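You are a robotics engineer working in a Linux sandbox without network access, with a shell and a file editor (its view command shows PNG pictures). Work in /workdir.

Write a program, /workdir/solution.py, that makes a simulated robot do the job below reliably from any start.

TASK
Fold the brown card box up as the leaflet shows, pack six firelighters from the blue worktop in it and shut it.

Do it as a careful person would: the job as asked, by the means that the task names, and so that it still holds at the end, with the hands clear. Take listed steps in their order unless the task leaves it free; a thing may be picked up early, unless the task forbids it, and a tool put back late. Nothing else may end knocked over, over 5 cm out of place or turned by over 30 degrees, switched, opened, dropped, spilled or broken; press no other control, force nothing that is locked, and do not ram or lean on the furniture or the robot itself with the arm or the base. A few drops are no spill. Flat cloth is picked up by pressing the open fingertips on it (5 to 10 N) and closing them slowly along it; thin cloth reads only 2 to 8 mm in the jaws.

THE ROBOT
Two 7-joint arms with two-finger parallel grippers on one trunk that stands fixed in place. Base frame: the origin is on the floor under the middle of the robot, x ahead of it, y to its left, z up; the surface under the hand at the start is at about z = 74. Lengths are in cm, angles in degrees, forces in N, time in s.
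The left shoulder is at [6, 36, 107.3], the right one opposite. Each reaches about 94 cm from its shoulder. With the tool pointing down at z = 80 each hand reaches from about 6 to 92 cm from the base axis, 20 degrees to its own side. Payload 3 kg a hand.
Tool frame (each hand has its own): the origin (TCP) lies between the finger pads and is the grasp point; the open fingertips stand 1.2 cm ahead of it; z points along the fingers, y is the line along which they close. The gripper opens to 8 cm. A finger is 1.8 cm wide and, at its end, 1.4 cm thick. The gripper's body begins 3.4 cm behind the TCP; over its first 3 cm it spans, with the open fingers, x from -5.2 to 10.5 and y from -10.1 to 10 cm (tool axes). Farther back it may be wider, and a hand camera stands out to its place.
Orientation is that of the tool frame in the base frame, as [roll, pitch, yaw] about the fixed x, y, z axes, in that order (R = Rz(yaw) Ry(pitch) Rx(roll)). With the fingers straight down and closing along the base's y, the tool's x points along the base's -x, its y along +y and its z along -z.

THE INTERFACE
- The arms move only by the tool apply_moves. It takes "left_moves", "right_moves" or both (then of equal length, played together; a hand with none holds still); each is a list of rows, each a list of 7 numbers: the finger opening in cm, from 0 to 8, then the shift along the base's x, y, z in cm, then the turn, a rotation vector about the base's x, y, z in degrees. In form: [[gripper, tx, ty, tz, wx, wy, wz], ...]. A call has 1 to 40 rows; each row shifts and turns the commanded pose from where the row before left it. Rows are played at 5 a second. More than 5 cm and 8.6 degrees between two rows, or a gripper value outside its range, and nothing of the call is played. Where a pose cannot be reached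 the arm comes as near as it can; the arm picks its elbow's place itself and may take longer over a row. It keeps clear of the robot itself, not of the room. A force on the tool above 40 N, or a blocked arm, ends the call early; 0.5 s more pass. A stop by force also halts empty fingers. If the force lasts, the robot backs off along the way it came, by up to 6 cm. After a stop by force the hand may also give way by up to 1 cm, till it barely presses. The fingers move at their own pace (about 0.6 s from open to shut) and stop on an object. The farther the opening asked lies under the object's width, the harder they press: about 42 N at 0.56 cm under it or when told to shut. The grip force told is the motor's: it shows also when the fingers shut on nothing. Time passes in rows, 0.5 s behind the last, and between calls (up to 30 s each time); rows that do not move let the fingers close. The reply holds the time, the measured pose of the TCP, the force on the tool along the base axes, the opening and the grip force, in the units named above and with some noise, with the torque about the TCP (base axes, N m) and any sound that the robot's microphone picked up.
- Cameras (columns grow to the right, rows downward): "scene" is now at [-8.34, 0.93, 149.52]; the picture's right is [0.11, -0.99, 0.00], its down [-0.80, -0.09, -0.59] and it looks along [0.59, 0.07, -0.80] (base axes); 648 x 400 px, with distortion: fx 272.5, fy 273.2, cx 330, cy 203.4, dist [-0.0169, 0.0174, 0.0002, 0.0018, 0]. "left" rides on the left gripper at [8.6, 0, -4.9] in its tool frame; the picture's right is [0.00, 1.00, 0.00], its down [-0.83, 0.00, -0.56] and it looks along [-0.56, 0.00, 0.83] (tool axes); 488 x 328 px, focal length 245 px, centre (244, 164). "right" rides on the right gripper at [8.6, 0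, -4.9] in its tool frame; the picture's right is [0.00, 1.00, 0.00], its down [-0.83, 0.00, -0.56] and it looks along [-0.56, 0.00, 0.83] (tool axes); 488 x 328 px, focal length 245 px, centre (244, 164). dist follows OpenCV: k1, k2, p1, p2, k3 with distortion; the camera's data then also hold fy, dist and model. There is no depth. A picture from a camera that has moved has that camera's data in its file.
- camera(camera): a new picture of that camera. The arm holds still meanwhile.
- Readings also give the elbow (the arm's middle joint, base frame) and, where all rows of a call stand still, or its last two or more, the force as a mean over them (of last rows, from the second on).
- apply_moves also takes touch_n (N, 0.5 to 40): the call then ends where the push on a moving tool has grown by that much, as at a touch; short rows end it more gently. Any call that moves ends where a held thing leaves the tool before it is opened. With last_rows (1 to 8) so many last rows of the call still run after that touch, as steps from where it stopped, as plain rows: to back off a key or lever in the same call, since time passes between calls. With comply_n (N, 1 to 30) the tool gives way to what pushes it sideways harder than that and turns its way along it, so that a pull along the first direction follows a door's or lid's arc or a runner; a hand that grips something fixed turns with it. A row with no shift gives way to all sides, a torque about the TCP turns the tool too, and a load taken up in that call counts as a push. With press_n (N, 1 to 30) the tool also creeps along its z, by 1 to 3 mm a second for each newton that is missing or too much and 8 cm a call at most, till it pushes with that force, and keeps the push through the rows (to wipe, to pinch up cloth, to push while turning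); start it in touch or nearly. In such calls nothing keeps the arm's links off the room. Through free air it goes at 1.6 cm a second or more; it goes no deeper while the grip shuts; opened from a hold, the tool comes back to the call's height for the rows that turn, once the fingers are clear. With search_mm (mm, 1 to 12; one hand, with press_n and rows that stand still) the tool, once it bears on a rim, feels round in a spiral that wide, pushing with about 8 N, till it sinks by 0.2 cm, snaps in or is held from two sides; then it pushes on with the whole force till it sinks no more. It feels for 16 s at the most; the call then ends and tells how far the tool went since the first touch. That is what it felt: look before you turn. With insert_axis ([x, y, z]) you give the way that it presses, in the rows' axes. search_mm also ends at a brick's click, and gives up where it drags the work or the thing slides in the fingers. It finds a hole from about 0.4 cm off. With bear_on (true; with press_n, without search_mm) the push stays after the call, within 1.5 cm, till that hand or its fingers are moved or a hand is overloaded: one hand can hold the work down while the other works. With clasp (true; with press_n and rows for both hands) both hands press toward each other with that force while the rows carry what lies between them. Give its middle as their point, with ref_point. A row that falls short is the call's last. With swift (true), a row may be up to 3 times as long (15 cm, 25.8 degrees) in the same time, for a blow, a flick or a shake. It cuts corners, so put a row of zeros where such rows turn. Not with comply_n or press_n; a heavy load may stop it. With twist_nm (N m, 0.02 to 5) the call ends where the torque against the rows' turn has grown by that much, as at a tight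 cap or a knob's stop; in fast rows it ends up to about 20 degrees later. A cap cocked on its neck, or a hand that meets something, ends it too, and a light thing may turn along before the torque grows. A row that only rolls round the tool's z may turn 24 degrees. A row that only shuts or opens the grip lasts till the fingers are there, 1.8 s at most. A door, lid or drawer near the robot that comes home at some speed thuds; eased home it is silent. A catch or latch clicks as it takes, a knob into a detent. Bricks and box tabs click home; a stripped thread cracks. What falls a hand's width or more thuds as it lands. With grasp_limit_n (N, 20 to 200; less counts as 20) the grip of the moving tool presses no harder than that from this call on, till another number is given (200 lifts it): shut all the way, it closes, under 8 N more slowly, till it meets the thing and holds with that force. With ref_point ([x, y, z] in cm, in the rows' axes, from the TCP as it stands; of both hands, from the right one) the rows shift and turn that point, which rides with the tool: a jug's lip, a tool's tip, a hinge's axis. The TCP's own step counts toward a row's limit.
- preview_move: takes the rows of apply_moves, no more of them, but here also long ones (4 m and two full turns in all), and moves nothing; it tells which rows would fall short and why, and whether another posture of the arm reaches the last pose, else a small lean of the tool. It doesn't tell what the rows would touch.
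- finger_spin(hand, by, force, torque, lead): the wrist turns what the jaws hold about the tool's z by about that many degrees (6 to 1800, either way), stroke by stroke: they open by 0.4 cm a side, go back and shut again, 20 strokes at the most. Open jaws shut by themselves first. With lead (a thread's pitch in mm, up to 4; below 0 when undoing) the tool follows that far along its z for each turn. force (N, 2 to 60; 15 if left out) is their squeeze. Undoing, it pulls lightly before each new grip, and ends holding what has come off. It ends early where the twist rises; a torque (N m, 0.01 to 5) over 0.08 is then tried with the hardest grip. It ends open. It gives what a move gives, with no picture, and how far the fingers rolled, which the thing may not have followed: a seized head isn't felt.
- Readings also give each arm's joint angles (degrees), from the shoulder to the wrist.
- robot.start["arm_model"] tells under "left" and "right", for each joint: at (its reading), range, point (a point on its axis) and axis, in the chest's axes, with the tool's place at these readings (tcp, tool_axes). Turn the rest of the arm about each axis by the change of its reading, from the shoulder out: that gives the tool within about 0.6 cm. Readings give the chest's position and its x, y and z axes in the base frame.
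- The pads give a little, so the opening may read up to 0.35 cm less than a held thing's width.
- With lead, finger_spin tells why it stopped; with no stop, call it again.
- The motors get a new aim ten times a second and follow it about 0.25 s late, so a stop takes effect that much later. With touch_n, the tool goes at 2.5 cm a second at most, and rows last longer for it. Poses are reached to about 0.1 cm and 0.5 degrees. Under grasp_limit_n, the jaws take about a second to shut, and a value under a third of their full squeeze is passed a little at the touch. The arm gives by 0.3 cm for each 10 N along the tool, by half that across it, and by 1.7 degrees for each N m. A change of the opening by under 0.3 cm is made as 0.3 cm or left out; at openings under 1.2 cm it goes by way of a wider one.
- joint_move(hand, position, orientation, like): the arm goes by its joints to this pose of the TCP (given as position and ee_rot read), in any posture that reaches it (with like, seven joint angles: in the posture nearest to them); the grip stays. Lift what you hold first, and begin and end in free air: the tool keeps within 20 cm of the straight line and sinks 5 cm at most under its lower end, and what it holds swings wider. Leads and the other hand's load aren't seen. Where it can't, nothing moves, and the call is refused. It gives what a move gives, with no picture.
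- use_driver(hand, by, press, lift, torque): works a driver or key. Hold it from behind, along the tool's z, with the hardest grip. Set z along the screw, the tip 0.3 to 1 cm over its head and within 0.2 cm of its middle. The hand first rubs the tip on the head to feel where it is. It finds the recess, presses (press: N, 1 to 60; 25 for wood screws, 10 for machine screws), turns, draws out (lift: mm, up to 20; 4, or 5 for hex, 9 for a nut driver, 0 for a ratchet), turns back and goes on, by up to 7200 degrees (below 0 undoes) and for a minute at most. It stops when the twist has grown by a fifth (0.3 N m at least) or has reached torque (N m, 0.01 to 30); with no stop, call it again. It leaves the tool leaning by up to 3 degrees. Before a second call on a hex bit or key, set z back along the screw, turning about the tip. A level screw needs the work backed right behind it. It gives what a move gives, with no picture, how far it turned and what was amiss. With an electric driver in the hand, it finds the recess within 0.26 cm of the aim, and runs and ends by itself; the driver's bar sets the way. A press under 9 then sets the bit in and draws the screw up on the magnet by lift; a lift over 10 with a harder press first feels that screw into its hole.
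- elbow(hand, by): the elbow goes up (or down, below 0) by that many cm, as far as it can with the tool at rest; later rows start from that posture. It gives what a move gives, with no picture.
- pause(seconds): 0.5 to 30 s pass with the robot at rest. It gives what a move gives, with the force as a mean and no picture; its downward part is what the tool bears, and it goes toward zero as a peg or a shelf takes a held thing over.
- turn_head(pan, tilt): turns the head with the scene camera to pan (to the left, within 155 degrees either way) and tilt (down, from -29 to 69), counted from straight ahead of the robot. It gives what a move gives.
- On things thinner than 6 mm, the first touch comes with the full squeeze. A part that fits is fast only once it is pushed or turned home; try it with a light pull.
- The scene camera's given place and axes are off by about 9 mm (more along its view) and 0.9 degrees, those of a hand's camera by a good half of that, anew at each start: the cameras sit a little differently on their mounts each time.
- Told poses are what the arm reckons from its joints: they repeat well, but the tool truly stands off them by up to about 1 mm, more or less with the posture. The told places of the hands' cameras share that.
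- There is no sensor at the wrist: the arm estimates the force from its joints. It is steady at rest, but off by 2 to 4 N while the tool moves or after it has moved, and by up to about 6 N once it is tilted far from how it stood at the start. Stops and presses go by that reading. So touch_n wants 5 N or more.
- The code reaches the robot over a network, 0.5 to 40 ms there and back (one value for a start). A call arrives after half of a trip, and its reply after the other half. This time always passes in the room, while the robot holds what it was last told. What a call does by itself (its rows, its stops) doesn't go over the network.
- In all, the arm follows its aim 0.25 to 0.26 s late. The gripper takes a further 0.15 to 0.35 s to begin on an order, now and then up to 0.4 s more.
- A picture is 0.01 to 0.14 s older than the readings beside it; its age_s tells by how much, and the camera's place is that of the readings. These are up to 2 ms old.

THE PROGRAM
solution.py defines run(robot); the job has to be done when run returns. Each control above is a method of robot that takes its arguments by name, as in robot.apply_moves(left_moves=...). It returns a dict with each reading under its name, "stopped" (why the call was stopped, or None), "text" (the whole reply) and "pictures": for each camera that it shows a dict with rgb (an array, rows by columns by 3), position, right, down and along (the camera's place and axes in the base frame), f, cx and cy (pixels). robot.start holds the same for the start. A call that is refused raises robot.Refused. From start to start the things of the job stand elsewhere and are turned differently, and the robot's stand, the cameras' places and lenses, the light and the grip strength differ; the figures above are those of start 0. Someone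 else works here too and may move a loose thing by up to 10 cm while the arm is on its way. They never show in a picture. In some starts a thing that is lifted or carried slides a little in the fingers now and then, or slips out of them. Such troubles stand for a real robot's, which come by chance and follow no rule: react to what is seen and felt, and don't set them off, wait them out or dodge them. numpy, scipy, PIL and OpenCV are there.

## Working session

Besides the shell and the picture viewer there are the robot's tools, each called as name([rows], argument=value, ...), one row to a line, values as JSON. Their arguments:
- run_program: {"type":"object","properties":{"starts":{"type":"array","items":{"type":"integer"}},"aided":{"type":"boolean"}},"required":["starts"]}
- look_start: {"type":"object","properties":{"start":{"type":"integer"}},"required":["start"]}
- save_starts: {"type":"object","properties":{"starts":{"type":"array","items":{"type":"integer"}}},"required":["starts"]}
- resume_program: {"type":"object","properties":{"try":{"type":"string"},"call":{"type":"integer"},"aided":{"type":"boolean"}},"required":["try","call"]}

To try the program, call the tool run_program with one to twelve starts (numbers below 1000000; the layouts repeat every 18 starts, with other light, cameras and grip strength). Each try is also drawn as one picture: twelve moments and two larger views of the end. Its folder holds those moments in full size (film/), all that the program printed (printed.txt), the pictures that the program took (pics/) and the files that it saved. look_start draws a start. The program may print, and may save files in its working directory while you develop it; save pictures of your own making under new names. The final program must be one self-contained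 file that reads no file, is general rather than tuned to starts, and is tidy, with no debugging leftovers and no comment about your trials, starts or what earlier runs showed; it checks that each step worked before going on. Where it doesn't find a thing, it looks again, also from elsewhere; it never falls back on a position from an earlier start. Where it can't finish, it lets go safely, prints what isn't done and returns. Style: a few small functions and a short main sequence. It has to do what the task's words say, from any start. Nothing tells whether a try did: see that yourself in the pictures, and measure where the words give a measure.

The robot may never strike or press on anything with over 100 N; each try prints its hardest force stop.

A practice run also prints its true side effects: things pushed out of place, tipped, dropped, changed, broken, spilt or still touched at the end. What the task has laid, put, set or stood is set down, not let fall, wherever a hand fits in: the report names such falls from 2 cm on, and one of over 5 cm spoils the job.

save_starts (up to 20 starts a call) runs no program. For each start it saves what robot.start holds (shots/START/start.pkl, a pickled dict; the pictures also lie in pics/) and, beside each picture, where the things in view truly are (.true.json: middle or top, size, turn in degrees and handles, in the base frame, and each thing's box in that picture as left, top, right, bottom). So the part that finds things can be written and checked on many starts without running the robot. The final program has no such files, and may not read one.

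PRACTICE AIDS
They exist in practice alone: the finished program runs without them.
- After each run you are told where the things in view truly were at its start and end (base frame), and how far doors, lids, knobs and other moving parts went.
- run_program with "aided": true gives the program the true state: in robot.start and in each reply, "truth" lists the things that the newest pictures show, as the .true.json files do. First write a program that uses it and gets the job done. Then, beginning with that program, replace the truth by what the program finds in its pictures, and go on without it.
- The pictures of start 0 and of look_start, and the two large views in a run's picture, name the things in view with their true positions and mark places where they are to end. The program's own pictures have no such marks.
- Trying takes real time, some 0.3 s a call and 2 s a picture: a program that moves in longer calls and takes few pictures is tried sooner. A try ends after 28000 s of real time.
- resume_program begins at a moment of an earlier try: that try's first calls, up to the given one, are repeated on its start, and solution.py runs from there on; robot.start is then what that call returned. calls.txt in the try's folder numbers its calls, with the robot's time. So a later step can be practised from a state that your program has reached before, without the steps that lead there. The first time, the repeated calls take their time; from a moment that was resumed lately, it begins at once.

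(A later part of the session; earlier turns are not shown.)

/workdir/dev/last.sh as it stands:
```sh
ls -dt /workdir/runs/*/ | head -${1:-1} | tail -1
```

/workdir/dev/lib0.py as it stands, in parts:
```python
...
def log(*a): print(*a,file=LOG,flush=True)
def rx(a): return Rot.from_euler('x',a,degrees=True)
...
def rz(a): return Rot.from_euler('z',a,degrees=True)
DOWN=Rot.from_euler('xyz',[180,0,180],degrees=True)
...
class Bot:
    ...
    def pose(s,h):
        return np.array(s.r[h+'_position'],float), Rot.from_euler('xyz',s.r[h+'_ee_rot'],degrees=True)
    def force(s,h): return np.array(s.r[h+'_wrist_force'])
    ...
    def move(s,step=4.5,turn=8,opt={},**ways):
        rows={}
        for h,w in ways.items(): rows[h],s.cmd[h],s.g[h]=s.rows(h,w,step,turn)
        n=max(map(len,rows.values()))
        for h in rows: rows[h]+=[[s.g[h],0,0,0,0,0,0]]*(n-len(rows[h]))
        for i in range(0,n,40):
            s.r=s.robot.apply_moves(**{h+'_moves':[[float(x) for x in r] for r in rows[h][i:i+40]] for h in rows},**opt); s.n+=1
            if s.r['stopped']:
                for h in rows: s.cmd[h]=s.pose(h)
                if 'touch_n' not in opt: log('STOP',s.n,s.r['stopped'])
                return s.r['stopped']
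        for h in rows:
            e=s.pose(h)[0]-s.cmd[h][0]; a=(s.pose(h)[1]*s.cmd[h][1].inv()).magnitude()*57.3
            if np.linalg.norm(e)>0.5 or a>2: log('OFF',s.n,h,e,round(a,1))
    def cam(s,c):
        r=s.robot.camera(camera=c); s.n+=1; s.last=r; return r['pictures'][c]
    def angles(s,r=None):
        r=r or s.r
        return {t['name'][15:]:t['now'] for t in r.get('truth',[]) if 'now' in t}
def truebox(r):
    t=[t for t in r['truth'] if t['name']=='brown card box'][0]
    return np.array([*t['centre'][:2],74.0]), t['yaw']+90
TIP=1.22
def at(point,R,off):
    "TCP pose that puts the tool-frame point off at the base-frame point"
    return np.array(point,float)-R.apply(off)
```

run_program(starts=[0], aided=true)

```text
start 0: the program ran to its end; ended at 145 s after 45 calls; force stops 0; side effects: fl box is still touched; picture: runs/005_start0/film.png
truly, at the start (base frame, cm): brown card box middle [46.7, -3.9, 74.1], turned -89.0 degrees; firelighter middle [53.0, 23.5, 75.3], turned 40.0 degrees; brown card box inside top [46.9, -3.9, 74.3], turned -89.0 degrees; firelighter middle [55.4, -31.7, 75.3], turned 83.0 degrees; firelighter middle [44.1, 21.3, 75.3], turned -89.0 degrees; firelighter middle [40.4, 34.0, 75.3], turned -60.0 degrees; firelighter middle [42.8, -21.9, 75.3], turned 54.0 degrees; firelighter middle [52.6, -22.6, 75.3], turned 177.0 degrees; brown card box right back ear middle [55.9, -14.8, 74.1], turned to 0.0 degrees (shut 90.0, open 0.0); brown card box right side middle [46.8, -15.0, 74.1], turned to 0.0 degrees (shut 90.0, open 0.0); brown card box right lid wing middle [64.8, -13.8, 74.1], turned to 0.0 degrees (shut 90.0, open 0.0); brown card box left back ear middle [55.6, 7.3, 74.1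], turned to 0.0 degrees (shut 90.0, open 0.0); brown card box left side middle [46.6, 7.2, 74.1], turned to 0.0 degrees (shut 90.0, open 0.0); brown card box left lid wing middle [64.5, 6.5, 74.1], turned to 0.0 degrees (shut 90.0, open 0.0); brown card box right front ear middle [37.6, -15.1, 74.1], turned to 0.0 degrees (shut 90.0, open 0.0); brown card box back wall middle [55.8, -3.8, 74.1], turned to -0.0 degrees (shut 90.0, open 0.0)
truly, at the end (base frame, cm): brown card box middle [46.8, -3.8, 74.1], turned -89.0 degrees; firelighter middle [53.0, 23.5, 75.3], turned 40.0 degrees; brown card box inside top [47.0, -3.8, 74.3], turned -89.0 degrees; firelighter middle [55.4, -31.7, 75.3], turned 83.0 degrees; firelighter middle [44.1, 21.3, 75.3], turned -89.0 degrees; firelighter middle [40.4, 34.0, 75.3], turned -60.0 degrees; firelighter middle [42.8, -21.9, 75.3], turned 54.0 degrees; brown card box left side middle [46.6, 7.3, 74.2], turned to 0.2 degrees (shut 90.0, open 0.0); brown card box right side middle [46.9, -15.0, 74.1], turned to 0.0 degrees (shut 90.0, open 0.0); brown card box left back ear middle [55.7, 7.4, 74.2], turned to -0.0 degrees (shut 90.0, open 0.0); brown card box back wall middle [55.9, -3.7, 74.1], turned to 0.0 degrees (shut 90.0, open 0.0); brown card box front wall middle [37.7, -4.0, 74.2], turned to 0.0 degrees (shut 90.0, open 0.0); brown card box left front ear middle [37.4, 7.1, 74.2], turned to -0.0 degrees (shut 90.0, open 0.0); brown card box right front ear middle [37.7, -15.1, 74.2], turned to -0.0 degrees (shut 90.0, open 0.0); brown card box wall top middle [35.4, -4.0, 74.2], turned to -0.0 degrees (shut 90.0, open 0.0); brown card box inner wall middle [33.1, -4.0, 74.2], turned to -0.0 degrees (shut 90.0, open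 0.0)
truly, parts that move: brown card box right back ear turns from 90 (shut) to 0 (open) degrees: 0 at the start, 0 to 0 on the way, 0 at the end; brown card box right side turns from 90 (shut) to 0 (open) degrees: 0 at the start, 0 to 0 on the way, 0 at the end; brown card box right lid wing turns from 90 (shut) to 0 (open) degrees: 0 at the start, 0 to 0 on the way, 0 at the end; brown card box left back ear turns from 90 (shut) to 0 (open) degrees: 0 at the start, 0 to 0 on the way, -0 at the end; brown card box left side turns from 90 (shut) to 0 (open) degrees: 0 at the start, 0 to 0.2 on the way, 0.2 at the end; brown card box left lid wing turns from 90 (shut) to 0 (open) degrees: 0 at the start, 0 to 0 on the way, 0 at the end; brown card box right front ear turns from 90 (shut) to 0 (open) degrees: 0 at the start, 0 to 0 on the way, -0 at the end; brown card box back wall turns from 90 (shut) to 0 (open) degrees: -0 at the start, -0 to -0 on the way, 0 at the end
```

```bash
cd /workdir; d=$(dev/last.sh); cat $d/log.txt; ls $d/pics
```

```text
hold [-1.9 -3.5 10.6] [-0.02  0.01  0.4 ]
13.4 6 [ 0.01 13.44  0.2 ] F [ 0.1 -0.3  0. ] Fr [-1.7 -3.4 10.2] {} (array([46.7, -3.9, 74. ]), 1.0)
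13.2 7 [ 0.04 13.27  0.07] F [-1.  -0.2  0.8] Fr [-1.8 -3.3 10.4] {} (array([46.7, -3.9, 74. ]), 1.0)
13.1 8 [ 0.01 13.15  0.12] F [-1.  -0.2  1.1] Fr [-1.4 -3.   9.9] {} (array([46.7, -3.9, 74. ]), 1.0)
13.0 9 [ 0.04 13.07  0.14] F [0.3 0.  0.9] Fr [-1.7 -3.  10.1] {} (array([46.7, -3.9, 74. ]), 1.0)
3 10 [-0.02 13.07  0.32] F [ 0.  -0.4  0.1] Fr [-1.5 -3.3  9.7] {} (array([46.7, -3.9, 74. ]), 1.0)
6 11 [-0.05 13.09  0.56] F [-0.6 -0.2  0.5] Fr [-1.4 -3.6 10.1] {} (array([46.7, -3.9, 74. ]), 1.0)
10 12 [ 0.02 13.04  0.84] F [0.5 0.2 0.3] Fr [-1.2 -3.5  9.8] {} (array([46.7, -3.9, 74. ]), 1.0)
15 13 [-0.02 12.93  1.08] F [0.4 0.  0.8] Fr [-1.1 -2.9  9.7] {} (array([46.7, -3.9, 74. ]), 1.0)
20 14 [-0.01 12.76  1.48] F [ 0.2 -0.2  1.1] Fr [-1.1 -2.9  9.6] {} (array([46.7, -3.9, 74. ]), 1.0)
25 15 [ 0.03 12.75  1.76] F [-0.3 -1.8  0.3] Fr [-1.3 -2.8 10.2] {} (array([46.7, -3.9, 74. ]), 1.0)
30 16 [ 0.02 12.55  2.06] F [-1.7 -1.   0.6] Fr [-1.5 -3.4 10.8] {} (array([46.7, -3.9, 74. ]), 1.0)
40 17 [ 0.   12.16  2.62] F [-0.5 -1.  -1.1] Fr [-1.2 -3.3 10.2] {} (array([46.7, -3.9, 74. ]), 1.0)
back 19 [-0.08 12.51  2.11] F [ 0.1 -1.4  2.2] Fr [-1.2 -3.6 10.2] {} (array([46.7, -3.9, 74. ]), 1.0)
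('push', 11) 20 [-0.02 11.05  2.12] F [-0.8 -0.5 -0.3] Fr [-1.1 -3.  10.1] {} (array([46.7, -3.9, 74. ]), 1.0)
   rel 21 [-0.   14.06  2.08] F [-0.2 -1.2  0.5] Fr [-1.6 -3.9 10.5] {} (array([46.7, -3.9, 74. ]), 1.0)
   3s 21 [-0.01 14.03  2.07] F [-0.2 -1.1  0.4] Fr [-1.1 -3.  10.1] {} (array([46.7, -3.9, 74. ]), 1.0)
('push', 10) 22 [-0.11  9.92  2.08] F [ 0.  -0.2  0.4] Fr [-0.9 -3.3  9.9] {} (array([46.7, -3.9, 74. ]), 1.0)
   rel 23 [-0.06 13.97  2.1 ] F [ 0.3 -1.2  1.8] Fr [-0.6 -3.4  9.7] {} (array([46.7, -3.9, 74. ]), 1.0)
   3s 23 [-0.06 13.97  2.1 ] F [ 0.2 -1.1  1.9] Fr [-0.8 -3.1  9.6] {} (array([46.7, -3.9, 74. ]), 1.0)
('push', 9.3) 24 [-0.03  9.3   2.09] F [1.7 0.  1.7] Fr [-0.7 -2.4  9.7] {} (array([46.7, -3.9, 74. ]), 1.0)
   rel 25 [-0.05 13.98  2.08] F [ 0.5 -0.2  0.6] Fr [-0.7 -3.2  9.8] {} (array([46.7, -3.9, 74. ]), 1.0)
   3s 25 [-0.06 13.97  2.07] F [ 0.4 -0.1  0.5] Fr [-0.8 -3.   9.6] {} (array([46.7, -3.8, 74. ]), 1.0)
('push', 8.5) 26 [0.1  8.51 2.04] F [ 0.2 -0.9  0.4] Fr [-0.5 -2.7  9.6] {} (array([46.8, -3.8, 74. ]), 1.0)
   rel 27 [-0.01 14.    2.1 ] F [-0.4 -2.   0.3] Fr [-0.4 -3.   9.2] {} (array([46.8, -3.8, 74. ]), 1.0)
   3s 27 [-0.01 13.99  2.1 ] F [-0.4 -2.   0.4] Fr [-0.3 -2.9  9.4] {} (array([46.8, -3.8, 74. ]), 1.0)
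('push', 7.8) 28 [0.15 7.76 2.06] F [-0.9 -0.3 -0.4] Fr [-0.2 -2.6  9.5] {} (array([46.8, -3.8, 74. ]), 1.0)
   rel 29 [ 0.11 13.94  2.09] F [-1.  -0.7 -0.2] Fr [-1.  -3.9 11.1] {} (array([46.8, -3.8, 74. ]), 1.0)
   3s 29 [ 0.11 13.98  2.09] F [ 0.5 -1.  -0.3] Fr [-0.1 -2.8  9.6] {} (array([46.8, -3.8, 74. ]), 1.0)
('push', 7) 30 [0.23 7.02 2.06] F [ 0.2 -1.3  0.9] Fr [-0.1 -2.5  9.7] {} (array([46.8, -3.8, 74. ]), 1.0)
   rel 31 [ 0.21 14.    2.06] F [-0.4 -1.   0.4] Fr [ 0.  -3.6  9.9] {} (array([46.8, -3.8, 74. ]), 1.0)
   3s 31 [ 0.23 14.    2.08] F [-0.6 -1.   0.5] Fr [ 0.  -3.   9.5] {} (array([46.8, -3.8, 74. ]), 1.0)
('push', 6) 32 [0.3  5.9  2.09] F [-0.6 -0.9  0.7] Fr [-0.2 -2.6  9.2] {} (array([46.8, -3.8, 74. ]), 1.0)
   rel 33 [ 0.33 13.95  2.12] F [-0.7 -0.5  0.2] Fr [-0.2 -2.8  9.7] {} (array([46.8, -3.8, 74. ]), 1.0)
   3s 33 [ 0.31 13.92  2.11] F [-0.6 -0.4  0.2] Fr [ 0.1 -2.5  9.2] {} (array([46.8, -3.8, 74. ]), 1.0)
   20s 33 [ 0.31 13.92  2.11] F [-0.5 -0.4  0.2] Fr [ 0.3 -2.5  9. ] {} (array([46.8, -3.8, 74. ]), 1.0)
   20s 33 [ 0.31 13.92  2.11] F [-0.5 -0.5  0.2] Fr [ 0.5 -2.5  8.9] {} (array([46.8, -3.8, 74. ]), 1.0)
   20s 33 [ 0.31 13.92  2.11] F [-0.5 -0.4  0.2] Fr [ 0.5 -2.7  8.9] {} (array([46.8, -3.8, 74. ]), 1.0)
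000_left.json
000_left.png
000_right.json
000_right.png
000_scene.json
000_scene.png
005_right.json
005_right.png
006_scene.json
006_scene.png
021_right.json
021_right.png
060_right.json
060_right.png
061_left.json
061_left.png
```

```bash
cd /workdir/dev; cat > e2.py <<'E'
def run(robot):
    b=Bot(robot)
    c,a=truebox(b.r); B=rz(a)
    W=lambda u,v,z: c+B.apply([u,v,z])
    RR=B*rx(15)*rz(90)*DOWN; RL=B*rz(-90)*DOWN
    hold=lambda z:(at(W(0,-5,z),RR,[0.88,0,TIP]),RR,0)
    L=lambda v,z,R=RL:(at(W(0,v,z),R,[-0.88,0,TIP]),R,0)
    b.move(right=[hold(10),hold(1)],left=[L(15,10),L(14,0.6)])
    b.move(step=0.2,right=[hold(-0.3)])
    log('hold',b.force('right'),b.pose('right')[0]-b.cmd['right'][0])
    b.move(step=0.2,left=[L(14,-0.02)])
    def rep(tag):
        p,R=b.pose('left'); q=B.inv().apply(p+R.apply([-0.88,0,TIP])-c)
        log(tag,b.n,q,'F',b.force('left'),'Fr',b.force('right'),{k:v for k,v in b.angles().items() if abs(v)>0.5},truebox(b.r)[0][:2])
    b.cam('right'); b.cam('scene')
    for v in np.arange(13.2,12.3,-0.07):
        b.move(step=0.2,left=[L(v,-0.02)]); rep(round(v,2))
        if b.force('left')[1]>5: break
    r=v-9.15
    for th in [3,6,10,15,20,25,30,40]:
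        t=np.radians(th)
        b.move(step=0.2,left=[L(9.15+r*np.cos(t),-0.02+r*np.sin(t))]); rep(th)
    b.cam('right')
    b.move(step=0.3,left=[L(12.1,2.0)]); rep('back')
    for v in [11,10,9.3,8.5,7.8,7,6]:
        b.move(step=0.3,left=[L(v,2.0)]); rep(('push',v))
        b.move(step=1,left=[L(12.5,2.0)]); rep('   rel')
    for i in range(3):
        b.r=robot.pause(seconds=20); rep('   20s')
    b.cam('right'); b.cam('left')
E
cat lib0.py e2.py > ../solution.py
```

```text
(no output)
```

run_program(starts=[0], aided=true)

```text
start 0: the program ran to its end; ended at 117 s after 42 calls; force stops 0; side effects: fl box is still touched; picture: runs/006_start0/film.png
truly, at the start (base frame, cm): brown card box middle [46.7, -3.9, 74.1], turned -89.0 degrees; firelighter middle [53.0, 23.5, 75.3], turned 40.0 degrees; brown card box inside top [46.9, -3.9, 74.3], turned -89.0 degrees; firelighter middle [55.4, -31.7, 75.3], turned 83.0 degrees; firelighter middle [44.1, 21.3, 75.3], turned -89.0 degrees; firelighter middle [40.4, 34.0, 75.3], turned -60.0 degrees; firelighter middle [42.8, -21.9, 75.3], turned 54.0 degrees; firelighter middle [52.6, -22.6, 75.3], turned 177.0 degrees; brown card box right back ear middle [55.9, -14.8, 74.1], turned to 0.0 degrees (shut 90.0, open 0.0); brown card box right side middle [46.8, -15.0, 74.1], turned to 0.0 degrees (shut 90.0, open 0.0); brown card box right lid wing middle [64.8, -13.8, 74.1], turned to 0.0 degrees (shut 90.0, open 0.0); brown card box left back ear middle [55.6, 7.3, 74.1], turned to 0.0 degrees (shut 90.0, open 0.0); brown card box left side middle [46.6, 7.2, 74.1], turned to 0.0 degrees (shut 90.0, open 0.0); brown card box left lid wing middle [64.5, 6.5, 74.1], turned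 to 0.0 degrees (shut 90.0, open 0.0); brown card box right front ear middle [37.6, -15.1, 74.1], turned to 0.0 degrees (shut 90.0, open 0.0); brown card box back wall middle [55.8, -3.8, 74.1], turned to -0.0 degrees (shut 90.0, open 0.0)
truly, at the end (base frame, cm): brown card box middle [46.8, -3.8, 74.1], turned -89.0 degrees; firelighter middle [53.0, 23.5, 75.3], turned 40.0 degrees; brown card box inside top [47.0, -3.8, 74.3], turned -89.0 degrees; firelighter middle [55.4, -31.7, 75.3], turned 83.0 degrees; firelighter middle [44.1, 21.3, 75.3], turned -89.0 degrees; firelighter middle [40.4, 34.0, 75.3], turned -60.0 degrees; firelighter middle [42.8, -21.9, 75.3], turned 54.0 degrees; brown card box left side middle [46.7, 7.3, 74.2], turned to 0.8 degrees (shut 90.0, open 0.0); brown card box right side middle [47.0, -15.0, 74.1], turned to 0.0 degrees (shut 90.0, open 0.0); brown card box left back ear middle [55.7, 7.4, 74.2], turned to 0.0 degrees (shut 90.0, open 0.0); brown card box left front ear middle [37.4, 7.1, 74.2], turned to -0.0 degrees (shut 90.0, open 0.0); brown card box back wall middle [56.0, -3.7, 74.1], turned to 0.0 degrees (shut 90.0, open 0.0); brown card box front wall middle [37.7, -4.0, 74.2], turned to 0.0 degrees (shut 90.0, open 0.0); brown card box right front ear middle [37.8, -15.1, 74.2], turned to -0.0 degrees (shut 90.0, open 0.0); brown card box wall top middle [35.4, -4.0, 74.2], turned to -0.0 degrees (shut 90.0, open 0.0); brown card box inner wall middle [33.2, -4.0, 74.2], turned to -0.0 degrees (shut 90.0, open 0.0)
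truly, parts that move: brown card box right back ear turns from 90 (shut) to 0 (open) degrees: 0 at the start, 0 to 0 on the way, 0 at the end; brown card box right side turns from 90 (shut) to 0 (open) degrees: 0 at the start, 0 to 0 on the way, 0 at the end; brown card box right lid wing turns from 90 (shut) to 0 (open) degrees: 0 at the start, 0 to 0 on the way, 0 at the end; brown card box left back ear turns from 90 (shut) to 0 (open) degrees: 0 at the start, 0 to 0 on the way, 0 at the end; brown card box left side turns from 90 (shut) to 0 (open) degrees: 0 at the start, 0 to 4.2 on the way, 0.8 at the end; brown card box left lid wing turns from 90 (shut) to 0 (open) degrees: 0 at the start, 0 to 0 on the way, 0 at the end; brown card box right front ear turns from 90 (shut) to 0 (open) degrees: 0 at the start, 0 to 0 on the way, -0 at the end; brown card box back wall turns from 90 (shut) to 0 (open) degrees: -0 at the start, -0 to -0 on the way, 0 at the end
```

```bash
cd /workdir; d=$(dev/last.sh); cat $d/log.txt; ls $d/pics | grep png | xargs
```

```text
OFF 2 right [-0.02  0.01  0.54] 0.2
hold [-3.3 -3.8 15.8] [-0.02  0.01  0.54]
13.2 6 [-0.04 13.27  0.09] F [-0.2 -0.8  0. ] Fr [-3.4 -4.  15.9] {} [46.7 -3.9]
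13.13 7 [-0.03 13.17  0.12] F [-0.2 -0.6 -0.2] Fr [-2.9 -3.8 15.2] {} [46.7 -3.9]
13.06 8 [-0.03 13.17  0.11] F [-0.3 -0.6 -0.2] Fr [-2.9 -4.  15.3] {} [46.7 -3.9]
12.99 9 [-0.05 13.08  0.12] F [ 0.1 -0.5  0.2] Fr [-3.1 -3.8 15.4] {} [46.7 -3.9]
12.92 10 [-0.01 13.07  0.11] F [0.2 1.2 0.3] Fr [-3.2 -4.1 16. ] {} [46.7 -3.9]
12.85 11 [-0.   13.07  0.11] F [-0.5  3.8  1. ] Fr [-2.6 -3.9 15. ] {} [46.7 -3.9]
12.78 12 [-0.   13.07  0.11] F [-0.4  3.8  1.1] Fr [-2.7 -3.9 15.3] {} [46.7 -3.9]
12.71 13 [ 0.03 13.06  0.11] F [-0.6  5.9  1.5] Fr [-2.4 -4.5 15.2] {} [46.7 -3.9]
3 14 [ 0.04 13.04  0.15] F [-0.2  6.3  0.1] Fr [-2.2 -4.8 15.2] {} [46.8 -3.9]
6 15 [ 0.02 13.02  0.38] F [ 1.9  6.5 -0.8] Fr [-2.4 -5.2 15.1] {'left side': 4.2} [46.8 -3.9]
10 16 [-0.03 12.69  0.7 ] F [-0.4 -0.6  0.5] Fr [-1.8 -4.7 15.2] {'left side': 0.8} [46.8 -3.9]
15 17 [-0.07 12.68  1.01] F [ 1.1 -1.1  0.9] Fr [-1.8 -4.7 14.9] {'left side': 0.8} [46.8 -3.9]
20 18 [-0.   12.55  1.32] F [-0.4 -1.4 -0.2] Fr [-2.1 -5.2 15.4] {'left side': 0.8} [46.8 -3.9]
25 19 [-0.04 12.44  1.59] F [ 0.  -1.1  2. ] Fr [-1.4 -4.9 15. ] {'left side': 0.8} [46.8 -3.9]
30 20 [-0.06 12.32  1.86] F [-0.7 -0.2 -0.2] Fr [-1.8 -4.9 14.9] {'left side': 0.8} [46.8 -3.9]
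40 21 [-0.04 11.92  2.37] F [ 0.1 -0.7  0.4] Fr [-1.3 -5.1 14.4] {'left side': 0.8} [46.8 -3.9]
back 23 [-0.06 12.2   2.1 ] F [-0.4 -0.7  0. ] Fr [-1.4 -4.9 14.9] {'left side': 0.8} [46.8 -3.9]
('push', 11) 24 [-0.07 11.1   2.13] F [ 0.5 -1.   1. ] Fr [-1.5 -5.2 14.7] {'left side': 0.8} [46.8 -3.9]
   rel 25 [-0.03 12.55  2.17] F [ 0.4 -1.   0.8] Fr [-1.6 -5.5 15.1] {'left side': 0.8} [46.8 -3.9]
('push', 10) 26 [-0.09 10.03  2.13] F [ 0.4 -0.6  0.2] Fr [-1.3 -4.5 14.6] {'left side': 0.8} [46.8 -3.9]
   rel 27 [-0.06 12.54  2.1 ] F [ 0.4 -1.9  0.1] Fr [-1.6 -5.3 15.4] {'left side': 0.8} [46.8 -3.9]
('push', 9.3) 28 [-0.05  9.38  2.14] F [ 0.   0.9 -0.5] Fr [-1.5 -5.  15.2] {'left side': 0.8} [46.8 -3.9]
   rel 29 [-0.04 12.57  2.14] F [ 0.  -0.2  1. ] Fr [-0.7 -4.6 14. ] {'left side': 0.8} [46.8 -3.9]
('push', 8.5) 30 [-0.04  8.49  2.11] F [ 0.4 -0.1 -0.2] Fr [-1.2 -4.2 14.7] {'left side': 0.8} [46.8 -3.9]
   rel 31 [-0.09 12.48  2.16] F [-0.1 -0.1 -0.1] Fr [-0.7 -4.5 13.9] {'left side': 0.8} [46.8 -3.9]
('push', 7.8) 32 [-0.01  7.85  2.11] F [-0.4  0.1  0.6] Fr [-1.1 -4.  14.6] {'left side': 0.8} [46.8 -3.9]
   rel 33 [ 0.08 12.57  2.17] F [-0.2 -0.3  0.7] Fr [-0.7 -3.9 14.1] {'left side': 0.8} [46.8 -3.9]
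('push', 7) 34 [0.15 7.06 2.14] F [-0.3  0.2  1.3] Fr [-0.3 -3.5 14. ] {'left side': 0.8} [46.8 -3.9]
   rel 35 [ 0.1  12.59  2.14] F [-0.4 -1.   0.9] Fr [-0.7 -4.3 14.7] {'left side': 0.8} [46.8 -3.9]
('push', 6) 36 [0.23 5.98 2.15] F [-0.9  0.  -0.1] Fr [-0.2 -3.9 14. ] {'left side': 0.8} [46.8 -3.9]
   rel 37 [ 0.19 12.51  2.12] F [-0.3 -1.8  0.7] Fr [ 0.1 -4.1 13.9] {'left side': 0.8} [46.8 -3.9]
   20s 37 [ 0.19 12.48  2.13] F [ 0.  -1.4  0.6] Fr [ 0.1 -3.5 13.8] {'left side': 0.8} [46.8 -3.9]
   20s 37 [ 0.19 12.48  2.13] F [ 0.1 -1.3  0.5] Fr [ 0.2 -3.2 13.8] {'left side': 0.8} [46.8 -3.9]
   20s 37 [ 0.19 12.48  2.13] F [ 0.  -1.3  0.5] Fr [ 0.8 -3.1 13.8] {'left side': 0.8} [46.8 -3.8]
000_left.png 000_right.png 000_scene.png 005_right.png 006_scene.png 025_right.png 053_right.png 054_left.png
```

```bash
cd /workdir/dev; cat > e2.py <<'E'
def run(robot):
    b=Bot(robot)
    c,a=truebox(b.r); B=rz(a)
    W=lambda u,v,z: c+B.apply([u,v,z])
    RR=B*rx(15)*rz(90)*DOWN; RL=B*rz(-90)*DOWN
    hold=lambda z:(at(W(0,-5,z),RR,[0.88,0,TIP]),RR,0)
    L=lambda v,z,R=RL:(at(W(0,v,z),R,[-0.88,0,TIP]),R,0)
    b.move(right=[hold(10),hold(1)],left=[L(15,10),L(14,0.6)])
    b.move(step=0.2,right=[hold(-0.6)])
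    def rep(tag):
        p,R=b.pose('left'); q=B.inv().apply(p+R.apply([-0.88,0,TIP])-c)
        log(tag,b.n,q,'F',b.force('left'),'Fr',b.force('right'),{k:v for k,v in b.angles().items() if abs(v)>0.5},truebox(b.r)[0][:2])
    b.cam('right')
    for pre in [0.7,1.0]:
        b.cmd['left']=b.pose('left')
        b.move(left=[L(14,2),L(14,0.5)])
        b.move(step=0.2,left=[L(14,-0.15)]); rep('down')
        b.move(step=0.2,left=[L(13.07-pre,-0.15)]); rep('in')
        r=3.92-pre
        for th in [4,8,12,16,20,25,30,35]:
            t=np.radians(th)
            b.move(step=0.2,left=[L(9.15+r*np.cos(t),-0.15+3.92*np.sin(t))]); rep(th)
            if th>8 and b.angles()['left side']<4: break
        else: break
    b.cam('right')
    b.move(step=0.3,left=[L(12.4,2.0)]); rep('back')
    if b.angles()['left side']<4: return
    for v in [11,10,9.3,8.5,7.8,7,6]:
        b.move(step=0.3,left=[L(v,2.0)]); rep(('push',v))
        b.move(step=1,left=[L(12.5,2.0)]); rep('   rel')
    for i in range(3):
        b.r=robot.pause(seconds=20); rep('   20s')
    b.cam('right'); b.cam('left')
E
cat lib0.py e2.py > ../solution.py
```

```text
(no output)
```

run_program(starts=[0], aided=true)

```text
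start 0: the program ran to its end; ended at 24 s after 19 calls; force stops 0; side effects: fl box is still touched; picture: runs/007_start0/film.png
truly, at the start (base frame, cm): brown card box middle [46.7, -3.9, 74.1], turned -89.0 degrees; firelighter middle [53.0, 23.5, 75.3], turned 40.0 degrees; brown card box inside top [46.9, -3.9, 74.3], turned -89.0 degrees; firelighter middle [55.4, -31.7, 75.3], turned 83.0 degrees; firelighter middle [44.1, 21.3, 75.3], turned -89.0 degrees; firelighter middle [40.4, 34.0, 75.3], turned -60.0 degrees; firelighter middle [42.8, -21.9, 75.3], turned 54.0 degrees; firelighter middle [52.6, -22.6, 75.3], turned 177.0 degrees; brown card box right back ear middle [55.9, -14.8, 74.1], turned to 0.0 degrees (shut 90.0, open 0.0); brown card box right side middle [46.8, -15.0, 74.1], turned to 0.0 degrees (shut 90.0, open 0.0); brown card box right lid wing middle [64.8, -13.8, 74.1], turned to 0.0 degrees (shut 90.0, open 0.0); brown card box left back ear middle [55.6, 7.3, 74.1], turned to 0.0 degrees (shut 90.0, open 0.0); brown card box left side middle [46.6, 7.2, 74.1], turned to 0.0 degrees (shut 90.0, open 0.0); brown card box left lid wing middle [64.5, 6.5, 74.1], turned to 0.0 degrees (shut 90.0, open 0.0); brown card box right front ear middle [37.6, -15.1, 74.1], turned to 0.0 degrees (shut 90.0, open 0.0); brown card box back wall middle [55.8, -3.8, 74.1], turned to -0.0 degrees (shut 90.0, open 0.0)
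truly, at the end (base frame, cm): brown card box middle [46.9, -4.1, 74.1], turned -89.0 degrees; firelighter middle [53.0, 23.5, 75.3], turned 40.0 degrees; brown card box inside top [47.1, -4.1, 74.3], turned -89.0 degrees; firelighter middle [55.4, -31.7, 75.3], turned 83.0 degrees; firelighter middle [44.1, 21.3, 75.3], turned -89.0 degrees; firelighter middle [40.4, 34.0, 75.3], turned -60.0 degrees; firelighter middle [42.8, -21.9, 75.3], turned 54.0 degrees; brown card box left side middle [46.7, 7.0, 74.2], turned to 0.8 degrees (shut 90.0, open 0.0); brown card box right side middle [47.1, -15.3, 74.2], turned to 0.0 degrees (shut 90.0, open 0.0); brown card box left front ear middle [37.4, 6.8, 74.2], turned to 0.0 degrees (shut 90.0, open 0.0); brown card box left back ear middle [55.7, 7.1, 74.2], turned to 0.0 degrees (shut 90.0, open 0.0); brown card box front wall middle [37.8, -4.3, 74.2], turned to 0.0 degrees (shut 90.0, open 0.0); brown card box back wall middle [56.0, -4.0, 74.1], turned to 0.0 degrees (shut 90.0, open 0.0); brown card box right front ear middle [37.9, -15.4, 74.2], turned to 0.0 degrees (shut 90.0, open 0.0); brown card box wall top middle [35.5, -4.4, 74.2], turned to -0.0 degrees (shut 90.0, open 0.0); brown card box inner wall middle [33.2, -4.4, 74.2], turned to -0.0 degrees (shut 90.0, open 0.0)
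truly, parts that move: brown card box right back ear turns from 90 (shut) to 0 (open) degrees: 0 at the start, 0 to 0 on the way, 0 at the end; brown card box right side turns from 90 (shut) to 0 (open) degrees: 0 at the start, 0 to 0 on the way, 0 at the end; brown card box right lid wing turns from 90 (shut) to 0 (open) degrees: 0 at the start, 0 to 0 on the way, 0 at the end; brown card box left back ear turns from 90 (shut) to 0 (open) degrees: 0 at the start, 0 to 0 on the way, 0 at the end; brown card box left side turns from 90 (shut) to 0 (open) degrees: 0 at the start, 0 to 6 on the way, 0.8 at the end; brown card box left lid wing turns from 90 (shut) to 0 (open) degrees: 0 at the start, 0 to 0 on the way, 0 at the end; brown card box right front ear turns from 90 (shut) to 0 (open) degrees: 0 at the start, 0 to 0 on the way, 0 at the end; brown card box back wall turns from 90 (shut) to 0 (open) degrees: -0 at the start, -0 to -0 on the way, 0 at the end
```

```bash
cd /workdir; d=$(dev/last.sh); cat $d/log.txt; ls $d/pics | grep png | xargs
```

```text
OFF 2 right [-0.03  0.04  0.83] 0.2
down 5 [ 0.02 14.    0.02] F [-1.5  0.5  5.2] Fr [-5.3 -3.2 22.8] {} [46.7 -3.9]
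OFF 6 left [0.   0.66 0.18] 0.8
in 6 [ 0.02 13.04  0.02] F [-3.6 18.  10.4] Fr [-4.3 -5.3 22.6] {} [46.8 -3.9]
OFF 7 left [-0.02  0.55 -0.1 ] 0.7
4 7 [-0.   12.92  0.01] F [ 1.1 12.1 -0.3] Fr [-3.  -6.9 20. ] {} [46.8 -4. ]
OFF 8 left [-0.02  0.53 -0.22] 0.7
8 8 [-0.01 12.88  0.17] F [-0.3 10.7 -0.4] Fr [-3.1 -7.4 22.4] {'left side': 2.3} [46.8 -4. ]
OFF 9 left [ 0.04  0.53 -0.23] 0.7
12 9 [ 0.05 12.84  0.43] F [ 0.  12.8 -0.3] Fr [-2.6 -7.9 22.6] {'left side': 5.7} [46.8 -4.1]
16 10 [-0.   12.2   0.91] F [ 1.7 -0.2  0.3] Fr [-2.8 -7.8 23. ] {'left side': 0.7} [46.8 -4.1]
down 12 [-0.   14.05  0.03] F [-1.3 -0.3  5.2] Fr [-1.8 -6.9 22.1] {'left side': 0.7} [46.8 -4.1]
OFF 13 left [-0.06  0.79  0.18] 0.9
in 13 [-0.05 12.88  0.02] F [-4.4 19.8 11.4] Fr [-1.7 -7.7 22.1] {'left side': 0.7} [46.8 -4.1]
OFF 14 left [-0.02  0.73 -0.07] 0.9
4 14 [-0.01 12.81  0.04] F [-1.7 16.   2.5] Fr [-2.8 -9.4 22.1] {'left side': 0.7} [46.9 -4.1]
OFF 15 left [-0.04  0.71 -0.21] 0.9
8 15 [-0.03 12.77  0.18] F [ 1.4 14.  -0.8] Fr [-2.8 -9.5 22.3] {'left side': 3.1} [46.9 -4.2]
OFF 16 left [-0.05  0.7  -0.18] 1.0
12 16 [-0.04 12.72  0.47] F [-0.1 14.1 -1.3] Fr [ -2.2 -10.3  22. ] {'left side': 6.0} [46.9 -4.2]
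16 17 [-0.1  12.02  0.91] F [ 1.2 -0.2  0.3] Fr [-2.3 -9.6 22.3] {'left side': 0.8} [46.9 -4.2]
back 19 [-0.04 12.54  2.02] F [ 0.5  0.2 -0.3] Fr [-1.9 -8.9 21.6] {'left side': 0.8} [46.9 -4.1]
000_left.png 000_right.png 000_scene.png 004_right.png 021_right.png
```

```bash
cd /workdir/dev; cat > e2.py <<'E'
def run(robot):
    b=Bot(robot)
    c,a=truebox(b.r); B=rz(a)
    W=lambda u,v,z: c+B.apply([u,v,z])
    RR=B*rx(15)*rz(90)*DOWN; RL=B*rz(-90)*DOWN
    hold=lambda z:(at(W(0,-7,z),RR,[0.88,0,TIP]),RR,0)
    b.move(right=[hold(10),hold(1)])
    b.move(step=0.2,right=[hold(-0.6)])
    b.cam('right')
    for name,R,off,g,z0 in [('flat',RL,[-0.88,0,TIP],0,0),('lead',B*rx(-4)*RL,[-0.88,0,TIP],0,0.12),('over',B*rx(10)*RL,[-0.88,0,TIP],0,0),('pad',B*rx(-4)*DOWN,[0,4,TIP],8,0.1)]:
        L=lambda v,z:(at(W(0,v,z),R,off),R,g)
        def rep(tag):
            p,Q=b.pose('left'); q=B.inv().apply(p+Q.apply(off)-c)
            log(tag,q[1:],'F',b.force('left')[1:],b.angles()['left side'])
        c=truebox(b.r)[0]
        b.cmd['left']=b.pose('left')
        b.move(left=[L(14,3),L(14,0.5)])
        b.move(step=0.2,left=[L(14,z0-0.1)]); rep(name)
        pre=0.6
        b.move(step=0.2,left=[L(13.07-pre,z0-0.1)]); rep('in')
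        r=3.92-pre
        for th in [3,6,8,10,11,12,13,14,15,16,18,20,25,30,35]:
            t=np.radians(th)
            b.move(step=0.1,left=[L(9.15+r*np.cos(t),z0-0.1+3.92*np.sin(t))]); rep(th)
            if th>8 and b.angles()['left side']<2: break
        else: break
    b.cam('right')
E
sed -i "s/if np.linalg.norm(e)>0.5 or a>2/if np.linalg.norm(e)>1.2 or a>3/" lib0.py
cat lib0.py e2.py > ../solution.py
```

```text
(no output)
```

run_program(starts=[0], aided=true)

```text
start 0: the program ran to its end; ended at 62 s after 54 calls; force stops 0; side effects: fl box is still touched; picture: runs/008_start0/film.png
truly, at the start (base frame, cm): brown card box middle [46.7, -3.9, 74.1], turned -89.0 degrees; firelighter middle [53.0, 23.5, 75.3], turned 40.0 degrees; brown card box inside top [46.9, -3.9, 74.3], turned -89.0 degrees; firelighter middle [55.4, -31.7, 75.3], turned 83.0 degrees; firelighter middle [44.1, 21.3, 75.3], turned -89.0 degrees; firelighter middle [40.4, 34.0, 75.3], turned -60.0 degrees; firelighter middle [42.8, -21.9, 75.3], turned 54.0 degrees; firelighter middle [52.6, -22.6, 75.3], turned 177.0 degrees; brown card box right back ear middle [55.9, -14.8, 74.1], turned to 0.0 degrees (shut 90.0, open 0.0); brown card box right side middle [46.8, -15.0, 74.1], turned to 0.0 degrees (shut 90.0, open 0.0); brown card box right lid wing middle [64.8, -13.8, 74.1], turned to 0.0 degrees (shut 90.0, open 0.0); brown card box left back ear middle [55.6, 7.3, 74.1], turned to 0.0 degrees (shut 90.0, open 0.0); brown card box left side middle [46.6, 7.2, 74.1], turned to 0.0 degrees (shut 90.0, open 0.0); brown card box left lid wing middle [64.5, 6.5, 74.1], turned to 0.0 degrees (shut 90.0, open 0.0); brown card box right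 front ear middle [37.6, -15.1, 74.1], turned to 0.0 degrees (shut 90.0, open 0.0); brown card box back wall middle [55.8, -3.8, 74.1], turned to -0.0 degrees (shut 90.0, open 0.0)
truly, at the end (base frame, cm): brown card box middle [46.8, -4.2, 74.1], turned -88.0 degrees; firelighter middle [53.0, 23.5, 75.3], turned 40.0 degrees; brown card box inside top [47.0, -4.2, 74.3], turned -88.0 degrees; firelighter middle [55.4, -31.7, 75.3], turned 83.0 degrees; firelighter middle [44.1, 21.3, 75.3], turned -89.0 degrees; firelighter middle [40.4, 34.0, 75.3], turned -60.0 degrees; firelighter middle [42.8, -21.9, 75.3], turned 54.0 degrees; brown card box left side middle [46.5, 6.9, 74.3], turned to 4.6 degrees (shut 90.0, open 0.0); brown card box right side middle [47.2, -15.3, 74.2], turned to 0.0 degrees (shut 90.0, open 0.0); brown card box left back ear middle [55.5, 7.2, 74.3], turned to 0.0 degrees (shut 90.0, open 0.0); brown card box right back ear middle [56.2, -15.0, 74.2], turned to 0.0 degrees (shut 90.0, open 0.0); brown card box left front ear middle [37.3, 6.6, 74.3], turned to 0.0 degrees (shut 90.0, open 0.0); brown card box right front ear middle [38.0, -15.5, 74.2], turned to 0.0 degrees (shut 90.0, open 0.0); brown card box back wall middle [56.0, -3.9, 74.1], turned to 0.0 degrees (shut 90.0, open 0.0); brown card box front wall middle [37.7, -4.5, 74.2], turned to 0.0 degrees (shut 90.0, open 0.0); brown card box wall top middle [35.4, -4.5, 74.2], turned to -0.0 degrees (shut 90.0, open 0.0)
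truly, parts that move: brown card box right back ear turns from 90 (shut) to 0 (open) degrees: 0 at the start, 0 to 0 on the way, 0 at the end; brown card box right side turns from 90 (shut) to 0 (open) degrees: 0 at the start, 0 to 0 on the way, 0 at the end; brown card box right lid wing turns from 90 (shut) to 0 (open) degrees: 0 at the start, 0 to 0 on the way, 0 at the end; brown card box left back ear turns from 90 (shut) to 0 (open) degrees: 0 at the start, 0 to 0 on the way, 0 at the end; brown card box left side turns from 90 (shut) to 0 (open) degrees: 0 at the start, 0 to 21.3 on the way, 4.6 at the end; brown card box left lid wing turns from 90 (shut) to 0 (open) degrees: 0 at the start, 0 to 0 on the way, 0 at the end; brown card box right front ear turns from 90 (shut) to 0 (open) degrees: 0 at the start, 0 to 0 on the way, 0 at the end; brown card box back wall turns from 90 (shut) to 0 (open) degrees: -0 at the start, -0 to -0 on the way, 0 at the end
```

```bash
cd /workdir; d=$(dev/last.sh); cat $d/log.txt; ls $d/pics | grep png | xargs
```

```text
flat [13.95  0.03] F [0.9 2.7] 0.0
in [13.03  0.04] F [14.6  5. ] 0.0
3 [12.92  0.03] F [12.9  3.2] 0.0
6 [12.88  0.16] F [ 9.3 -0.2] 2.2
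8 [12.86  0.25] F [12.4 -1.5] 3.6
10 [12.87  0.37] F [12.2 -1.5] 4.6
11 [12.83  0.53] F [10.2 -0.7] 5.4
12 [12.39  0.77] F [-0.3 -0.7] 0.9
lead [13.96  0.13] F [-0.7  3.9] 0.9
in [13.06  0.12] F [15.1  8.5] 0.7
3 [13.03  0.12] F [13.7  3.1] 0.7
6 [13.    0.26] F [11.6 -1. ] 2.5
8 [12.98  0.37] F [12.1 -1.2] 3.6
10 [12.43  0.7 ] F [-1.3  0.8] 1.0
over [14.02  0.02] F [1.3 3.3] 1.0
in [13.04  0.01] F [16.9  8.6] 1.0
3 [13.02  0.01] F [15.7  3.4] 1.0
6 [13.03  0.1 ] F [11.1 -0.8] 2.3
8 [12.99  0.23] F [12.5  0.1] 4.4
10 [12.99  0.42] F [10.   0.7] 6.7
11 [12.99  0.43] F [9.7 0. ] 6.9
12 [12.95  0.53] F [11.8 -0.8] 8.6
13 [12.95  0.54] F [11.8 -1. ] 8.6
14 [12.94  0.64] F [13.1 -1.3] 10.1
15 [12.92  0.75] F [10.2 -1.9] 11.8
16 [12.92  0.75] F [10.8 -1.8] 11.8
18 [12.89  0.87] F [12.4 -2.2] 13.5
20 [12.83  1.03] F [12.  -1.2] 13.4
25 [12.11  1.54] F [-0.5  0. ] 0.0
pad [14.09  0.13] F [-0.8  1.9] 0.0
in [13.04  0.11] F [12.   5.3] -0.0
3 [13.04  0.11] F [11.9  1.3] -0.0
6 [13.03  0.33] F [10.8  0.1] 2.9
8 [13.04  0.43] F [11.5  0.2] 4.9
10 [13.01  0.52] F [11.9 -0.2] 6.4
11 [12.99  0.61] F [11.4 -0.6] 7.6
12 [12.98  0.64] F [11.3 -0.8] 8.1
13 [12.98  0.69] F [11.3 -0.8] 8.8
14 [12.98  0.81] F [10.4 -1. ] 10.7
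15 [12.98  0.81] F [10.3 -0.8] 10.7
16 [12.93  0.94] F [10.3 -1.5] 12.4
18 [12.92  1.03] F [10.7 -1.8] 13.5
20 [12.87  1.16] F [ 9.8 -2.4] 15.7
25 [12.75  1.52] F [11.5 -0.3] 21.3
30 [12.07  2.01] F [-0.2 -0.2] 4.6
35 [11.99  2.3 ] F [-1.2  0.4] 4.6
000_left.png 000_right.png 000_scene.png 004_right.png 065_right.png
```

```bash
cd /workdir/dev; cat > e2.py <<'E'
def run(robot):
    b=Bot(robot)
    c,a=truebox(b.r); B=rz(a)
    W=lambda u,v,z: c+B.apply([u,v,z])
    RR=B*rx(15)*rz(90)*DOWN; RL=B*rz(-90)*DOWN
    hold=lambda z:(at(W(0,-7,z),RR,[0.88,0,TIP]),RR,0)
    b.move(right=[hold(10),hold(1)])
    b.move(step=0.2,right=[hold(-0.5)])
    b.cam('right')
    ang=lambda:b.angles()['left side']
    def rep(tag):
        p,Q=b.pose('left'); q=B.inv().apply(p+Q.apply(off)-c)
        log(tag,q[1:],'F',b.force('left')[1:],ang())
    off=[0,4,TIP]; g=8
    L=lambda v,z,t=-4:(at(W(0,v,z),B*rx(t)*DOWN,off),B*rx(t)*DOWN,g)
    for top in [22,45,60]:
        c=truebox(b.r)[0]; t0=np.radians(ang())
        b.cmd['left']=b.pose('left')
        b.move(left=[L(14,3),L(14,0.5)])
        b.move(step=0.2,left=[L(14,0.05)]); rep('down')
        pre=0.45 if top==22 else 0.3
        r=3.92-pre; dz=0.05-3.92*np.sin(t0)
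        b.move(step=0.2,left=[L(9.15+r*np.cos(t0),0.05)]); rep('in')
        for th in np.arange(ang()+5,top+4,5):
            t=np.radians(th)
            b.move(step=0.1,left=[L(9.15+r*np.cos(t),dz+3.92*np.sin(t)-pre*(np.sin(t)-np.sin(t0))*0.5)]); rep(round(th))
        p,Q=b.pose('left')
        b.move(left=[(p+[0,3,0],Q,g)]); rep('released')
    off=[-0.88,0,TIP]
    L=lambda v,z:(at(W(0,v,z),RL,off),RL,0)
    b.move(left=[(p+[0,3,7],Q,g),L(14.5,9),L(14.5,1.0)])
    b.cam('right')
    for v,z in [(12,1),(11,1.5),(10,2),(9.3,2),(8.5,2),(7.8,2),(7,2),(6.5,1.5),(6.3,1),(6.3,0.7)]:
        b.cmd['left']=b.pose('left')
        b.move(step=0.3,left=[L(min(13.5,v+4),z)]+([L(v,2)] if v<7 else [])+[L(v,z)]); rep(('push',v))
        b.move(step=1,left=[L(v,max(2,z) if v<7 else z),L(13.5,max(2,z) if v<7 else z)]); rep('   rel')
    for i in range(3):
        b.r=robot.pause(seconds=20); rep('   20s')
    b.cam('right')
E
cat lib0.py e2.py > ../solution.py
```

```text
(no output)
```

run_program(starts=[0], aided=true)

```text
start 0: the program ran to its end; ended at 187 s after 67 calls; force stops 1, the hardest at 40 N; side effects: fl box is still touched; picture: runs/009_start0/film.png
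truly, at the start (base frame, cm): brown card box middle [46.7, -3.9, 74.1], turned -89.0 degrees; firelighter middle [53.0, 23.5, 75.3], turned 40.0 degrees; brown card box inside top [46.9, -3.9, 74.3], turned -89.0 degrees; firelighter middle [55.4, -31.7, 75.3], turned 83.0 degrees; firelighter middle [44.1, 21.3, 75.3], turned -89.0 degrees; firelighter middle [40.4, 34.0, 75.3], turned -60.0 degrees; firelighter middle [42.8, -21.9, 75.3], turned 54.0 degrees; firelighter middle [52.6, -22.6, 75.3], turned 177.0 degrees; brown card box right back ear middle [55.9, -14.8, 74.1], turned to 0.0 degrees (shut 90.0, open 0.0); brown card box right side middle [46.8, -15.0, 74.1], turned to 0.0 degrees (shut 90.0, open 0.0); brown card box right lid wing middle [64.8, -13.8, 74.1], turned to 0.0 degrees (shut 90.0, open 0.0); brown card box left back ear middle [55.6, 7.3, 74.1], turned to 0.0 degrees (shut 90.0, open 0.0); brown card box left side middle [46.6, 7.2, 74.1], turned to 0.0 degrees (shut 90.0, open 0.0); brown card box left lid wing middle [64.5, 6.5, 74.1], turned to 0.0 degrees (shut 90.0, open 0.0); brown card box right front ear middle [37.6, -15.1, 74.1], turned to 0.0 degrees (shut 90.0, open 0.0); brown card box back wall middle [55.8, -3.8, 74.1], turned to -0.0 degrees (shut 90.0, open 0.0)
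truly, at the end (base frame, cm): brown card box middle [47.3, -4.9, 74.1], turned -88.0 degrees; firelighter middle [53.0, 23.5, 75.3], turned 40.0 degrees; brown card box inside top [47.5, -4.9, 74.3], turned -88.0 degrees; firelighter middle [55.4, -31.7, 75.3], turned 83.0 degrees; firelighter middle [44.1, 21.3, 75.3], turned -89.0 degrees; firelighter middle [40.4, 34.0, 75.3], turned -60.0 degrees; firelighter middle [42.8, -21.9, 75.3], turned 54.0 degrees; brown card box left side middle [46.9, 6.2, 74.2], turned to 0.4 degrees (shut 90.0, open 0.0); brown card box right side middle [47.7, -16.0, 74.2], turned to 0.7 degrees (shut 90.0, open 0.0); brown card box left front ear middle [37.7, 5.9, 74.2], turned to 0.0 degrees (shut 90.0, open 0.0); brown card box left back ear middle [56.0, 6.5, 74.2], turned to 0.0 degrees (shut 90.0, open 0.0); brown card box front wall middle [38.2, -5.2, 74.2], turned to 0.0 degrees (shut 90.0, open 0.0); brown card box right front ear middle [38.5, -16.3, 74.2], turned to 0.0 degrees (shut 90.0, open 0.0); brown card box back wall middle [56.4, -4.6, 74.1], turned to -0.0 degrees (shut 90.0, open 0.0); brown card box wall top middle [35.9, -5.3, 74.2], turned to -0.0 degrees (shut 90.0, open 0.0); brown card box inner wall middle [33.7, -5.4, 74.2], turned to -0.0 degrees (shut 90.0, open 0.0)
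truly, parts that move: brown card box right back ear turns from 90 (shut) to 0 (open) degrees: 0 at the start, 0 to 0 on the way, 0 at the end; brown card box right side turns from 90 (shut) to 0 (open) degrees: 0 at the start, 0 to 0.8 on the way, 0.7 at the end; brown card box right lid wing turns from 90 (shut) to 0 (open) degrees: 0 at the start, 0 to 0 on the way, 0 at the end; brown card box left back ear turns from 90 (shut) to 0 (open) degrees: 0 at the start, 0 to 0 on the way, 0 at the end; brown card box left side turns from 90 (shut) to 0 (open) degrees: 0 at the start, 0 to 14 on the way, 0.4 at the end; brown card box left lid wing turns from 90 (shut) to 0 (open) degrees: 0 at the start, 0 to 0 on the way, 0 at the end; brown card box right front ear turns from 90 (shut) to 0 (open) degrees: 0 at the start, 0 to 0 on the way, 0 at the end; brown card box back wall turns from 90 (shut) to 0 (open) degrees: -0 at the start, -0 to 0.2 on the way, -0 at the end
```

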